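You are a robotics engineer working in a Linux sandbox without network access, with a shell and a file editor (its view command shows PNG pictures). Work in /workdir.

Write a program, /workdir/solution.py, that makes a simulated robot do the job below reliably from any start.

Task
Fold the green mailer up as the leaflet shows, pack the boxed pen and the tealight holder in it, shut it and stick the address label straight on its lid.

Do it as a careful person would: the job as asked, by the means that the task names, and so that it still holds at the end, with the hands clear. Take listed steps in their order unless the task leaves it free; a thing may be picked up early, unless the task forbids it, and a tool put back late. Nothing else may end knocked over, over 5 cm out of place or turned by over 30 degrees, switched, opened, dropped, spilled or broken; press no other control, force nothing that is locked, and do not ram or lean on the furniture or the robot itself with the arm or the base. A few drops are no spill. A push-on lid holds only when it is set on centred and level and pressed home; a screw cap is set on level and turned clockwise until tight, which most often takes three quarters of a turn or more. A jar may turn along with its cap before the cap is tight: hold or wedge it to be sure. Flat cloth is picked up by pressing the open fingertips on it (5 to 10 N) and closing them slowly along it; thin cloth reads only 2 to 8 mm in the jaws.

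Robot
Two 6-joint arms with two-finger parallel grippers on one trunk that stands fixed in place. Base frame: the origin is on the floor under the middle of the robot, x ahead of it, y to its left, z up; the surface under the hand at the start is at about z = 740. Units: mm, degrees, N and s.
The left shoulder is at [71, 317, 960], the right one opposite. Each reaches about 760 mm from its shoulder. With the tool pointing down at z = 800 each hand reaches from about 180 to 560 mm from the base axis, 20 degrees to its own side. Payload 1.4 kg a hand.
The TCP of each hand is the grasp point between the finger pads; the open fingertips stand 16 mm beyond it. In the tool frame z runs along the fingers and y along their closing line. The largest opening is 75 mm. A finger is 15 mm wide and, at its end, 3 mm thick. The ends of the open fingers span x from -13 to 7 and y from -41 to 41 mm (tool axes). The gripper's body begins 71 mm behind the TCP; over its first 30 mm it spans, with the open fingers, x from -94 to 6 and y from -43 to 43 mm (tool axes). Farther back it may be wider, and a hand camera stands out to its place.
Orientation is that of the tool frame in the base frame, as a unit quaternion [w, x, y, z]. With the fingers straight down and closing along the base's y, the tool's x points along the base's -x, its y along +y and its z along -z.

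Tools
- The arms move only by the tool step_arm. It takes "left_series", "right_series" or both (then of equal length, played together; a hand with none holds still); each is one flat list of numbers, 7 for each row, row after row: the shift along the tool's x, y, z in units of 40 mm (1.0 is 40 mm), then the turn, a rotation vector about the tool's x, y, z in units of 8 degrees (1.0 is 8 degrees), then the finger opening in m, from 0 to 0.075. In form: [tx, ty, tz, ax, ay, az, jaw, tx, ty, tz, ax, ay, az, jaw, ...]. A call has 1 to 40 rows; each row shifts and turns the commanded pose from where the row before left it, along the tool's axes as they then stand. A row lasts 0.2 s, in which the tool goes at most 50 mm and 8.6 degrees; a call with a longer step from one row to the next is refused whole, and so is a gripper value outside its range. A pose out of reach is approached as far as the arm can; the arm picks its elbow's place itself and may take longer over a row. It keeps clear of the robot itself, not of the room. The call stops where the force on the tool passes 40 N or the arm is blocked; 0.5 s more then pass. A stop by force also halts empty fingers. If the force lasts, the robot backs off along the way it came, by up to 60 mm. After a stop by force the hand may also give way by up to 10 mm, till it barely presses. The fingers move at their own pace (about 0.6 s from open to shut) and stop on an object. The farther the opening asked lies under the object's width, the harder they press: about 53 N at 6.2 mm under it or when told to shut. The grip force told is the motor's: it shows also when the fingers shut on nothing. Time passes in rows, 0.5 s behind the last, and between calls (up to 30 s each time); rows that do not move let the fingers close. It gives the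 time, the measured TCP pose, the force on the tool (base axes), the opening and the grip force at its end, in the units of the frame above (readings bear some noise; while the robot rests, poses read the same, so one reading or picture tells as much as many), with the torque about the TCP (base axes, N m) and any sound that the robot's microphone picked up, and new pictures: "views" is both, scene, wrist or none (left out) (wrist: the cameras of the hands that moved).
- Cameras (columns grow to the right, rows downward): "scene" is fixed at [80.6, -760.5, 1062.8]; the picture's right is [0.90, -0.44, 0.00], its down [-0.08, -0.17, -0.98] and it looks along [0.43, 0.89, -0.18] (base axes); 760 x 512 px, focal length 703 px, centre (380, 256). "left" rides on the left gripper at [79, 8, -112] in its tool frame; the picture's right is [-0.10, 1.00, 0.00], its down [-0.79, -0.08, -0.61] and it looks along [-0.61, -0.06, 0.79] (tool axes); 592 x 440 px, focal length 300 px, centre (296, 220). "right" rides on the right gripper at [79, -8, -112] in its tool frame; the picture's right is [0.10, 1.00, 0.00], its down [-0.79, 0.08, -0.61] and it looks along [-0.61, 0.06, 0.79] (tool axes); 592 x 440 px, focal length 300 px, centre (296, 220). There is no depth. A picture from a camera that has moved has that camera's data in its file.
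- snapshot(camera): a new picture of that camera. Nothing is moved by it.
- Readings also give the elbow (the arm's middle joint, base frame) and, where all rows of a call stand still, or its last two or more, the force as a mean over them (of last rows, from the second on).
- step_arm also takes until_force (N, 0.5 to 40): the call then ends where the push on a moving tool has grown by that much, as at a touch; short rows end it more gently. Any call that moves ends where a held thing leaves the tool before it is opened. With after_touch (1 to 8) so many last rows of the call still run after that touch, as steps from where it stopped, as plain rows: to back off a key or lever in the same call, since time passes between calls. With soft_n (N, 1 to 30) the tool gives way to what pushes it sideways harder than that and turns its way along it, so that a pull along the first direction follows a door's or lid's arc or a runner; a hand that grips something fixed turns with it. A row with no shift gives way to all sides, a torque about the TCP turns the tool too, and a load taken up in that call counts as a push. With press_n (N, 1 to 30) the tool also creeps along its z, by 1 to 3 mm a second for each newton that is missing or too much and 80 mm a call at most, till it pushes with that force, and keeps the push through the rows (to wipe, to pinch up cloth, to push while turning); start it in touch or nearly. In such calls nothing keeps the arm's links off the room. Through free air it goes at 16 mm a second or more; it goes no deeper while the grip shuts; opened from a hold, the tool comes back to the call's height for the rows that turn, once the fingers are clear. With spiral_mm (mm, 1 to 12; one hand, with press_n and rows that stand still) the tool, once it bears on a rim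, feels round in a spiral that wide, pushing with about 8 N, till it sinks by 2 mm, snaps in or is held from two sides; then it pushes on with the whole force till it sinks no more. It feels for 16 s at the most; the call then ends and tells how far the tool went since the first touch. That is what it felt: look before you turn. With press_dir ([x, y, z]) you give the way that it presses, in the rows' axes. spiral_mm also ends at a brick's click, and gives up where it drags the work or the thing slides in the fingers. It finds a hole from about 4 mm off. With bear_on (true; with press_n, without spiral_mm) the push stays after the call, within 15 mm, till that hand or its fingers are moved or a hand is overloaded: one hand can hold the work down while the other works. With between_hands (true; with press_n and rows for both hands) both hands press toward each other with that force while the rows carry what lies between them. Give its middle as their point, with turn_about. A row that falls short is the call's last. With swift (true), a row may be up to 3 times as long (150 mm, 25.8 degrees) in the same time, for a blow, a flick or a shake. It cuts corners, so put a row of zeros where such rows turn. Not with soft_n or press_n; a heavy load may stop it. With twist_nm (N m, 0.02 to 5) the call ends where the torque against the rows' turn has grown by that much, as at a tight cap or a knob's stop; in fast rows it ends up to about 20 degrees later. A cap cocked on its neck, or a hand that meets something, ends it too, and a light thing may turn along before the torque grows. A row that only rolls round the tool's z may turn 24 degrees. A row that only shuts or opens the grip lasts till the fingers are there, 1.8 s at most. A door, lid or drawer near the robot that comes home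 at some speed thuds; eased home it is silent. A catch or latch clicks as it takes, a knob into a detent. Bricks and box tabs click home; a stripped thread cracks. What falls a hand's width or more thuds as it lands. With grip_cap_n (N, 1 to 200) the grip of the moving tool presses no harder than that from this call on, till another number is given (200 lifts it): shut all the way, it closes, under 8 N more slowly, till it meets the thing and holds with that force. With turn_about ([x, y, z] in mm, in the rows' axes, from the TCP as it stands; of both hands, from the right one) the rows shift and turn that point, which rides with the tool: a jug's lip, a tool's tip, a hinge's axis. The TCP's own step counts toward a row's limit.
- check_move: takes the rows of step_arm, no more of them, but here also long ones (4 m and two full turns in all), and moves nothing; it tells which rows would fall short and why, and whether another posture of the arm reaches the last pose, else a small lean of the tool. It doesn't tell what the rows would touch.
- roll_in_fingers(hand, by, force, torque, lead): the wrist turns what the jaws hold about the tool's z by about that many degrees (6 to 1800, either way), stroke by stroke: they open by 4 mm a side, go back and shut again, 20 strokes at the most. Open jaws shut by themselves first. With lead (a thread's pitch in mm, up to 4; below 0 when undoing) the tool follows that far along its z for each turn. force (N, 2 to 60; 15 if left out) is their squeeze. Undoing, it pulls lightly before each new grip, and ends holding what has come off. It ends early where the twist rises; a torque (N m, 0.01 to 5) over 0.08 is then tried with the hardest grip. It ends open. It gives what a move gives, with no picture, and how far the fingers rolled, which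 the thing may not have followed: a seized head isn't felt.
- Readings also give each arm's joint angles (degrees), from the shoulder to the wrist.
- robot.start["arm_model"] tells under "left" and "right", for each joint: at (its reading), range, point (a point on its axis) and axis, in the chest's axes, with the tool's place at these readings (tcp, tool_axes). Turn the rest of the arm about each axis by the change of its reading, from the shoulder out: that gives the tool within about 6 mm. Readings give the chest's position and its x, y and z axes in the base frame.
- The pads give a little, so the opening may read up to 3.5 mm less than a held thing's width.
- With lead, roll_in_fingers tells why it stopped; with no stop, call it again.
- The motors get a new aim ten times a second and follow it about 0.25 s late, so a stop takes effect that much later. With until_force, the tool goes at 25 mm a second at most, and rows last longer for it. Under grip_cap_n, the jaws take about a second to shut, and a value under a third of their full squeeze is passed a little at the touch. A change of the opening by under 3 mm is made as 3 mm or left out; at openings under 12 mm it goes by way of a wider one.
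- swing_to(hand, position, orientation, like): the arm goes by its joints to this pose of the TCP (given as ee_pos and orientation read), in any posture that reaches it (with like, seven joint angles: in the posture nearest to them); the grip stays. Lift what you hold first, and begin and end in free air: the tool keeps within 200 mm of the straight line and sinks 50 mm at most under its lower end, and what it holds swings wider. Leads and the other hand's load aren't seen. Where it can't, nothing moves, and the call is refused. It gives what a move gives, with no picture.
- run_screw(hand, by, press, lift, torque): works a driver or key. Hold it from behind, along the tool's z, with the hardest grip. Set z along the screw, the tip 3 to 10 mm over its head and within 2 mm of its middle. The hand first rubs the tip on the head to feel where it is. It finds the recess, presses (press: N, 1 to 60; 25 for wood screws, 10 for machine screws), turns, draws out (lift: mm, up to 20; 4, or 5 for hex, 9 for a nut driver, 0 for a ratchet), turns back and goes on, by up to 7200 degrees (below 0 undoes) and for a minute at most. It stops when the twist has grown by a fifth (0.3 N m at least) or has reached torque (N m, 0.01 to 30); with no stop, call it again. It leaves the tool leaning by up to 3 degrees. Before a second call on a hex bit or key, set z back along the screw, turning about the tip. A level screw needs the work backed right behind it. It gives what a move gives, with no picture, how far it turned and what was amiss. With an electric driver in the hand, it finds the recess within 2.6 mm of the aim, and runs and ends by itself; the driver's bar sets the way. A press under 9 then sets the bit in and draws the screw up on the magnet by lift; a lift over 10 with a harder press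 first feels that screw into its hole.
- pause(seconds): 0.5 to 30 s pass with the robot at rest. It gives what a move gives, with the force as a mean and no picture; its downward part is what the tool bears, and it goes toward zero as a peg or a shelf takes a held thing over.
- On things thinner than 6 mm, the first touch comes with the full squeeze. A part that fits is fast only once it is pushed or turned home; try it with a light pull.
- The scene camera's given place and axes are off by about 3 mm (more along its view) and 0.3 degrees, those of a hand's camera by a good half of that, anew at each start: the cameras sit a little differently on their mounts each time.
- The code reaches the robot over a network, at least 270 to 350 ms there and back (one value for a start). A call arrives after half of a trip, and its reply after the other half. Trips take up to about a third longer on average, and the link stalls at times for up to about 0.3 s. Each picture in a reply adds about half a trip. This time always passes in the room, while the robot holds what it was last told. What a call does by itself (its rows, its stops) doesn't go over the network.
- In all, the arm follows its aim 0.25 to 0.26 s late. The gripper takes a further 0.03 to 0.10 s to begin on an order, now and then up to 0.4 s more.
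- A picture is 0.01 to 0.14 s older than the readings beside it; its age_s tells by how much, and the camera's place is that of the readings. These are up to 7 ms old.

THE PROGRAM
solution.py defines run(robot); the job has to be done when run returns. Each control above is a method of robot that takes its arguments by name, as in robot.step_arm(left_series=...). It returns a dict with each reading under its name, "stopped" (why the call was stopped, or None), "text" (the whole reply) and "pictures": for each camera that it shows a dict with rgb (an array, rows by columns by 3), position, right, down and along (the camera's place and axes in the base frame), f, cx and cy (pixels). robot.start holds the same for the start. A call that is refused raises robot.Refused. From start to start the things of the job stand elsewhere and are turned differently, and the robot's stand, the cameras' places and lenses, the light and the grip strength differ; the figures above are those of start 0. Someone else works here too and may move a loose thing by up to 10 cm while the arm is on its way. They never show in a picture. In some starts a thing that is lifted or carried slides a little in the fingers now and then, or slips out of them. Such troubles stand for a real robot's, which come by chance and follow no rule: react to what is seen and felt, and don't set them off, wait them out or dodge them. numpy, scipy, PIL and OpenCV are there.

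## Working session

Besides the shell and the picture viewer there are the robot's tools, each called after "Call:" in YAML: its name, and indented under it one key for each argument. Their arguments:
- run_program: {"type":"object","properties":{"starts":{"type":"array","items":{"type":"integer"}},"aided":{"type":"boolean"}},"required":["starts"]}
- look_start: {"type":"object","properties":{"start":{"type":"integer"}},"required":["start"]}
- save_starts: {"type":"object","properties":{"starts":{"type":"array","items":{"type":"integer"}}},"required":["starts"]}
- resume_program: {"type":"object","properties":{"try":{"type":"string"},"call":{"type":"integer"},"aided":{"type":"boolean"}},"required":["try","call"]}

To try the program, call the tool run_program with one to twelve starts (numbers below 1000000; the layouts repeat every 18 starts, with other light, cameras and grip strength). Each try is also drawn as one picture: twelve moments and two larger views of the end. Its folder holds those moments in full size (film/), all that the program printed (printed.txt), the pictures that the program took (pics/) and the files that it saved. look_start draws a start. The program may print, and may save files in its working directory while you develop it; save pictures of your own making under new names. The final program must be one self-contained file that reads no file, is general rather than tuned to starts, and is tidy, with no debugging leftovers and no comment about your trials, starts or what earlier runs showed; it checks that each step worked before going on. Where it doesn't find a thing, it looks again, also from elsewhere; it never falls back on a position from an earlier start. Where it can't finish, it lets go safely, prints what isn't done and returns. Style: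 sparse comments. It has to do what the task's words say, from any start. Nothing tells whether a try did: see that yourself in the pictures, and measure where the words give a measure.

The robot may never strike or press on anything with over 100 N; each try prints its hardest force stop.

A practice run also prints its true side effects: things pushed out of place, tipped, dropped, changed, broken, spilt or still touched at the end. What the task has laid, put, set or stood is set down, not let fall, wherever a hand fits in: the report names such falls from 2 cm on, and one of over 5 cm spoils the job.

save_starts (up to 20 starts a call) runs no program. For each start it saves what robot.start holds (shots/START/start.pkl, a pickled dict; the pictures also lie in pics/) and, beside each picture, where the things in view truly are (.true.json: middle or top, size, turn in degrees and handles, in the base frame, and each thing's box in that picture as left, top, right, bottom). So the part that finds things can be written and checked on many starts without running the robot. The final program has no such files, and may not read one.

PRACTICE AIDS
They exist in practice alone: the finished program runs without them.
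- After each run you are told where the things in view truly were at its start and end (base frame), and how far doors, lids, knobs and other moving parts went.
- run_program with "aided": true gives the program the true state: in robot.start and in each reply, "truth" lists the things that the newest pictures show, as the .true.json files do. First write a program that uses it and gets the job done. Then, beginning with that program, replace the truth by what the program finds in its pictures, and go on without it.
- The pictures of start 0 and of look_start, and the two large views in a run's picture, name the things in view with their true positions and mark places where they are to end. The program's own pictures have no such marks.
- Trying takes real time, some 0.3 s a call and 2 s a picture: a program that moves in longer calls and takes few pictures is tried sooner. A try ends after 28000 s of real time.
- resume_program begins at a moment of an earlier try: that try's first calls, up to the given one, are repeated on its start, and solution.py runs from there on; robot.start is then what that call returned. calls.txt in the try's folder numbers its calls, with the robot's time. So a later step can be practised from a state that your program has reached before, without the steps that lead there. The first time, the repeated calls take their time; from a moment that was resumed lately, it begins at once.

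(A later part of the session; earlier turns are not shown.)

```bash
cd /workdir && wc -l src/*.py exp/dev.py
```

```text
   121 src/00_head.py
   142 src/10_kin.py
   109 src/20_card.py
   294 src/30_sight.py
    84 src/34_desk.py
    80 src/36_things.py
   277 src/40_rig.py
    75 src/45_plan.py
   109 src/50_look.py
   176 src/60_walls.py
   190 src/65_sides.py
   112 src/70_pack.py
   103 src/75_shut.py
   122 src/80_label.py
    13 src/90_run.py
   103 exp/dev.py
  2110 total
```

```bash
cd /workdir && cat src/00_head.py src/10_kin.py src/20_card.py
```

```text
"""Folds the green mailer, packs the pen and the tealight holder, shuts it and labels it."""
import copy
import functools
import itertools
import re

import cv2
import numpy as np
from scipy import ndimage
from scipy.optimize import least_squares
from scipy.sparse.csgraph import dijkstra
from scipy.spatial.transform import Rotation

DESK = 740.0
UP, FREE = np.array([0.0, 0.0, 1.0]), np.zeros(3)


class Failed(Exception):
    pass


def vec(*a):
    return np.array(a, float)


def unit(v):
    return v / np.linalg.norm(v)


def wrap(a):
    return (a + 180.0) % 360.0 - 180.0


def cosd(a):
    return np.cos(np.radians(a))


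def sind(a):
    return np.sin(np.radians(a))


def atan2d(y, x):
    return np.degrees(np.arctan2(y, x))


def rx(a):
    c, s = cosd(a), sind(a)
    return np.array([[1, 0, 0], [0, c, -s], [0, s, c]])


def ry(a):
    c, s = cosd(a), sind(a)
    return np.array([[c, 0, s], [0, 1, 0], [-s, 0, c]])


def rz(a):
    c, s = cosd(a), sind(a)
    return np.array([[c, -s, 0], [s, c, 0], [0, 0, 1]])


def rot(v):
    return cv2.Rodrigues(np.radians(np.asarray(v, float)))[0]


def rotvec(R):
    w = vec(R[2, 1] - R[1, 2], R[0, 2] - R[2, 0], R[1, 0] - R[0, 1]) / 2
    s, c = np.linalg.norm(w), (np.trace(R) - 1) / 2
    if c < -0.9:
        return np.degrees(Rotation.from_matrix(R).as_rotvec())
    return w * atan2d(s, c) / max(s, 1e-12)


def pose(p=(0, 0, 0), R=np.eye(3)):
    T = np.eye(4)
    T[:3, :3], T[:3, 3] = R, p
    return T


def inv(T):
    return pose(-T[:3, :3].T @ T[:3, 3], T[:3, :3].T)


def apply(T, P):
    return np.asarray(P, float) @ T[:3, :3].T + T[:3, 3]


def shifted(T, d):
    return pose(T[:3, 3] + d, T[:3, :3])


def blend(A, B, s):
    turn = rot(s * rotvec(A[:3, :3].T @ B[:3, :3]))
    return pose(A[:3, 3] + s * (B[:3, 3] - A[:3, 3]), A[:3, :3] @ turn)


def apart(A, B):
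    return np.linalg.norm(A[:3, 3] - B[:3, 3]), np.linalg.norm(rotvec(A[:3, :3].T @ B[:3, :3]))


def turn_about(point, turn):
    R = rot(turn)
    return pose(point - R @ np.asarray(point, float), R)


def grid(*axes):
    return np.stack(np.meshgrid(*axes, indexing='ij'), -1).reshape(-1, len(axes)).astype(float)


def ramp(x, table):
    """The row for x in a table whose first column rises."""
    table = np.array(table, float)
    return [np.interp(x, table[:, 0], column) for column in table.T[1:]]


def lying(place, z=DESK):
    """The frame, or frames, of something at x, y and yaw."""
    x, y, yaw = np.moveaxis(np.asarray(place, float), -1, 0)
    T = np.zeros(x.shape + (4, 4)) + pose(UP * z)
    T[..., 0, 3], T[..., 1, 3], T[..., 1, 0], T[..., 0, 1] = x, y, sind(yaw), -sind(yaw)
    T[..., 0, 0] = T[..., 1, 1] = cosd(yaw)
    return T
# ---------------------------------------------------------------- arm geometry

DOWN = np.diag([-1.0, 1.0, -1.0])
SIDE = {'left': 1, 'right': -1}
SHOULDER_Z = 960.0
UPPER, FORE, FORE_BEND = 264.0, np.hypot(245.0, 60.0), atan2d(60.0, 245.0)
WRIST_TO_TCP = vec(44.0, 0.0, 166.3)
LIMITS = np.array([[-140, 140], [-88, 118], [14, 175], [-88, 88], [-88, 88], [-118, 118]], float)


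def arm_base(side):
    return vec(60.0, 300.0 * SIDE[side], SHOULDER_Z)


def chain(side, q):
    """Tool pose, and a point and the axis of each joint."""
    R0 = rz(q[0])
    p0 = arm_base(side)
    p1 = p0 + R0 @ vec(20, 0, 0)
    p2 = p1 + R0 @ ry(q[1]) @ vec(0, 0, UPPER)
    p3 = p2 + R0 @ ry(q[1] + q[2] - 90) @ vec(245, 0, 60)
    R3 = R0 @ ry(q[1] + q[2] + q[3] - 180)
    p4 = p3 + R3 @ vec(0, 0, -74)
    R4 = R3 @ rx(q[4])
    R = R4 @ rz(q[5]) @ DOWN
    axes = np.array([UP, R0[:, 1], R0[:, 1], R0[:, 1], R3[:, 0], R4[:, 2]])
    return pose(p4 + R @ WRIST_TO_TCP, R), np.array([p0, p1, p2, p3, p4, p4]), axes


def solve_arm(side, T):
    """Joint angles for tool poses, and the least margin (degrees or half millimetres) to any limit."""
    x, y, z = np.moveaxis(T[..., :3, 3] - T[..., :3, :3] @ WRIST_TO_TCP - arm_base(side), -1, 0)
    yaw, M = atan2d(y, x), np.moveaxis(T[..., :3, :3] @ DOWN, (-2, -1), (0, 1))
    ahead, beside = cosd(yaw) * M[0] + sind(yaw) * M[1], cosd(yaw) * M[1] - sind(yaw) * M[0]
    pitch, spin = atan2d(ahead[2], M[2, 2]), atan2d(beside[0], beside[1])
    roll = -np.degrees(np.arcsin(np.clip(beside[2], -1, 1)))
    r, h = np.hypot(x, y) - 20 + 74 * sind(pitch), z + 74 * cosd(pitch)
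    d = np.hypot(r, h)
    bend = np.degrees(np.arccos(np.clip((d * d - UPPER ** 2 - FORE ** 2) / (2 * UPPER * FORE), -1, 1)))
    shoulder = atan2d(r, h) - atan2d(FORE * sind(bend), UPPER + FORE * cosd(bend))
    elbow = bend + FORE_BEND
    q = np.stack([yaw, shoulder, elbow, pitch + 180 - shoulder - elbow, roll, spin], -1)
    slack = np.minimum(q - LIMITS[:, 0], LIMITS[:, 1] - q)
    slack[..., 2] = np.minimum(LIMITS[2, 1] - elbow, (UPPER + FORE - d) / 2)
    return q, slack.min(-1)


# Errors of the readings: joint offsets, give under gravity, tool offset, base offset.
ERROR_SPREAD = vec(2, 2, 2, 3, 2, 2, .001, .1, .15, .5, .6, .1, 4, 4, 4, .5, .5, .5, 9, 9, 6, .7, .7, .7)


def true_pose(side, q, error):
    T, points, axes = chain(side, q)
    masses = ((1, (points[1] + points[2]) / 2, 1.3), (2, (points[2] + points[3]) / 2, 1.0),
              (3, (points[3] + points[4]) / 2, 0.45), (4, points[4], 0.4), (5, apply(T, (-40, 0, -90)), 0.7))
    torque = np.zeros(6)
    for last, centre, mass in masses:
        lever = centre - points[:last + 1]
        torque[:last + 1] += (axes[:last + 1, 1] * lever[:, 0] - axes[:last + 1, 0] * lever[:, 1]) * mass * 0.00981
    base = pose(arm_base(side))
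    mount = base @ pose(error[18:21], rot(error[21:24])) @ inv(base)
    return mount @ chain(side, q + error[:6] + error[6:12] * torque)[0] @ pose(error[12:15], rot(error[15:18]))


def joints_for(side, T, error):
    """The joint readings at which the tool is truly at T, and their margin."""
    aim = T
    for _ in range(3):
        aim = aim @ inv(true_pose(side, solve_arm(side, aim)[0], error)) @ T
    return solve_arm(side, aim)


def read_pose(reply, side):
    w, x, y, z = reply[side + '_orientation']
    return pose(reply[side + '_ee_pos'], Rotation.from_quat([x, y, z, w]).as_matrix())


# ---------------------------------------------------------------- shape of a hand

TIP = vec(0.0, 0.0, 16.5)
# Cuts through a finger: z, its two ends in x, its thickness.
FINGER = np.array([[16, -6, 6, 3], [0, -19, 6, 5], [-13, -31, 6, 7.5], [-35, -55, 6, 17], [-52, -88, 6, 23],
                   [-68, -94, 6, 23]], float)


def finger_points(jaw, sign):
    points = []
    for z in np.arange(16, -70, -7.0):
        back, front, thick = (np.interp(-z, -FINGER[:, 0], FINGER[:, k]) for k in (1, 2, 3))
        for x in np.linspace(back, front, 2 + int((front - back) / 14)):
            points += [(x, sign * jaw / 2, z), (x, sign * (jaw / 2 + thick), z)]
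    return np.array(points)


def rod(a, b, radius):
    count = 2 + int(np.linalg.norm(np.subtract(a, b), axis=-1).max() / max(radius, 10) * 1.2)
    line = np.linspace(a, b, count, axis=-2)
    return np.concatenate([line, np.full(line.shape[:-1] + (1,), radius)], -1)


def moved(T, balls):
    P = balls[..., :3] @ np.swapaxes(T[..., :3, :3], -1, -2) + T[..., None, :3, 3]
    return np.concatenate([P, np.broadcast_to(balls[..., 3:], P.shape[:-1] + (1,))], -1)


def between(A, B):
    """The least gap between two sets of balls."""
    P, Q = A[..., :3], B[..., :3]
    squares = (P * P).sum(-1)[..., None] + (Q * Q).sum(-1)[..., None, :] - 2 * P @ np.swapaxes(Q, -1, -2)
    return (np.sqrt(np.abs(squares)) - A[..., 3:] - B[..., None, :, 3]).min((-1, -2))


@functools.lru_cache(None)
def hand_parts(side, jaw):
    """Fingers, body, wrist, boom and camera as rows of balls (x, y, z, radius) in the tool frame."""
    fingers = [finger_points(jaw, sign) for sign in (1, -1)]
    body = grid(np.linspace(-86, -4, 6), np.linspace(-38, 38, 6), [-80])
    body = np.vstack([body, grid([-72, -16], [-34, 34], [-102])])
    camera = (85, 8 * SIDE[side], -120)
    return [np.c_[f, np.zeros(len(f))] for f in fingers] + [
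        np.c_[body, np.full(len(body), 11.0)], rod((-44, 0, -112), (-44, 0, -175), 33),
        rod((-15, 2 * SIDE[side], -128), camera, 7), rod(camera, camera, 17)]


def arm_parts(side, T, jaw):
    """The same for a pose or a stack of poses, then the wrist's motors, the forearm and the upper arm."""
    q = solve_arm(side, T)[0]

    def toward(angle):
        return np.stack([sind(angle) * cosd(q[..., 0]), sind(angle) * sind(q[..., 0]), cosd(angle)], -1)

    slope, pitch = q[..., 1] + q[..., 2], q[..., 1:4].sum(-1) - 180
    wrist, shoulder = T[..., :3, 3] - T[..., :3, :3] @ WRIST_TO_TCP, arm_base(side) + 20 * toward(0 * pitch + 90)
    bend, elbow = wrist + 74 * toward(pitch), shoulder + UPPER * toward(q[..., 1])
    near, far = wrist + 50 * toward(pitch + 90), wrist + 72 * toward(pitch + 90)
    return [moved(T, part) for part in hand_parts(side, round(jaw))] + [
        rod(near, far, 36), rod(near, bend, 30), rod(wrist, bend, 38),
        rod(bend, elbow + 40 * toward(slope) + 60 * toward(slope - 90), 36), rod(elbow, shoulder, 46)]


def joined(parts):
    return np.concatenate(parts, -2)
# ---------------------------------------------------------------- the blank
# Mailer frame: u to the right, v to the lid, z up from the desk, origin in the middle of the base.

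CARD = 2.6
OUT = {'right': 1, 'left': -1}
OTHER = {'right': 'left', 'left': 'right'}
HALF_U, HALF_V, HEIGHT = 98.3, 59.0, 69.0
EAR_U, WING_U, LID = 94.8, 87.0, 114.5


class Panel:
    """A convex piece of card; the outline's last side is the crease to its parent."""

    def __init__(self, name, parent, outline, cut):
        self.name, self.parent = name, parent
        self.corners = np.c_[np.array(outline, float), np.full(len(outline), CARD / 2)]
        self.middle = self.corners.mean(0)
        sides = np.roll(self.corners, -1, 0) - self.corners
        normals = np.cross(sides, UP) / np.linalg.norm(sides, axis=1)[:, None]
        self.normals = normals * np.sign(((self.corners - self.middle) * normals).sum(1))[:, None]
        self.offsets = (self.normals * self.corners).sum(1)
        self.pivot, self.axis = self.corners[0], np.cross(UP, self.normals[-1])
        rim = []
        for k, side in enumerate(sides):
            length = np.linalg.norm(side)
            count = max(1, int(length / 5))
            rim += [np.r_[self.corners[k] + side * t, self.normals[k], cut[k] == 'c']
                    for t in (np.arange(count) + 0.5) / count if length > 8 and cut[k] != '-']
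        self.rim = np.array(rim)

    def outside(self, P):
        return (P @ self.normals.T - self.offsets).max(-1)


def make_panels():
    def both(half):
        return half + [(-u, v) for u, v in half[::-1]]

    # Sides are c: cut, f: fold, -: of no use to the eye.
    panels = [Panel('base', None, both([(HALF_U, -HALF_V), (HALF_U, HALF_V)]), 'ffff'),
              Panel('front', 'base', both([(EAR_U, -HALF_V), (EAR_U, -128.3), (12, -128.3)]), 'fc-cff'),
              Panel('back', 'base', both([(EAR_U, HALF_V), (EAR_U, 128)]), 'ffff'),
              Panel('lid', 'back', both([(WING_U, 128), (WING_U, 242.5)]), 'ffff'),
              Panel('tuck', 'lid', both([(82, 242.5), (82, 286), (79.4, 296), (72, 303.2), (62, 305.8)]), 'cccccccccf')]
    ear = [(EAR_U, 64), (149.7, 64), (149.7, 111), (124.6, 124.7), (EAR_U, 126)]
    wing = [(WING_U, 130), (92, 131), (110, 138), (131, 157), (146.5, 180), (146.5, 216), (WING_U, 236.7)]
    for side, s in OUT.items():
        def strip(near, near_v, far, far_v):
            return [(s * near, -near_v), (s * far, -far_v), (s * far, far_v), (s * near, near_v)]

        panels += [Panel(side + '_front_ear', 'front', [(s * u, -v) for u, v in ear], 'ccccf'),
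                   Panel(side + '_back_ear', 'back', [(s * u, v) for u, v in ear], 'ccccf'),
                   Panel(side + '_outer', 'base', strip(HALF_U, 60.6, 167.4, 60.6), 'cfcf'),
                   Panel(side + '_top', side + '_outer', strip(167.4, 56.6, 174, 56.6), '-f-f'),
                   Panel(side + '_inner', side + '_top', strip(174, 56.4, 241.3, 53.4), 'cccf'),
                   Panel(side + '_wing', 'lid', [(s * u, v) for u, v in wing], '-cccccf')]
    return panels


PANELS = make_panels()
INDEX = {p.name: k for k, p in enumerate(PANELS)}
FOLDS = [p.name for p in PANELS[1:]]
RIM = np.vstack([p.rim for p in PANELS])
RIM_PANEL = np.concatenate([np.full(len(p.rim), k) for k, p in enumerate(PANELS)])
CARRIES = np.eye(len(PANELS))
for _k, _panel in enumerate(PANELS[1:], 1):
    CARRIES[_k] += CARRIES[INDEX[_panel.parent]]


def panel_frames(M, angles):
    frames = [M]
    for panel, angle in zip(PANELS[1:], angles):
        frames.append(frames[INDEX[panel.parent]] @ turn_about(panel.pivot, panel.axis * angle))
    return frames


def shaped(**folds):
    return panel_frames(np.eye(4), [folds.get(name, 0.0) for name in FOLDS])


def folded(panel, **folds):
    """Takes a panel of the flat blank to where these folds bring it."""
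    return shaped(**folds)[INDEX[panel]]


def card_distance(frames, balls):
    """Distance of each ball from the nearest panel."""
    rows = []
    for panel, T in zip(PANELS, frames):
        P = apply(inv(T), balls[..., :3])
        rows.append(np.hypot(np.maximum(panel.outside(P), 0), P[..., 2] - CARD / 2))
    return np.min(rows, 0) - CARD / 2 - balls[..., 3]


def on_panels(frames, P, panel):
    F = np.array(frames)[panel]
    return np.einsum('nij,nj->ni', F[:, :3, :3], P) + F[:, :3, 3]


def card_hit(frames, eye, P):
    """For rays from the eye through the points P: how far along (1 is at P) they first meet card."""
    first = np.full(len(P), np.inf)
    for panel, T in zip(PANELS, frames):
        e, Q = apply(inv(T), eye), apply(inv(T), P)
        face = CARD if e[2] > CARD / 2 else 0.0
        t = (face - e[2]) / np.where(np.abs(Q[:, 2] - e[2]) < 1e-6, 1e-6, Q[:, 2] - e[2])
        hit = (t > 0) & (panel.outside(e + (Q - e) * t[:, None]) < 0)
        first[hit] = np.minimum(first[hit], t[hit])
    return first
```

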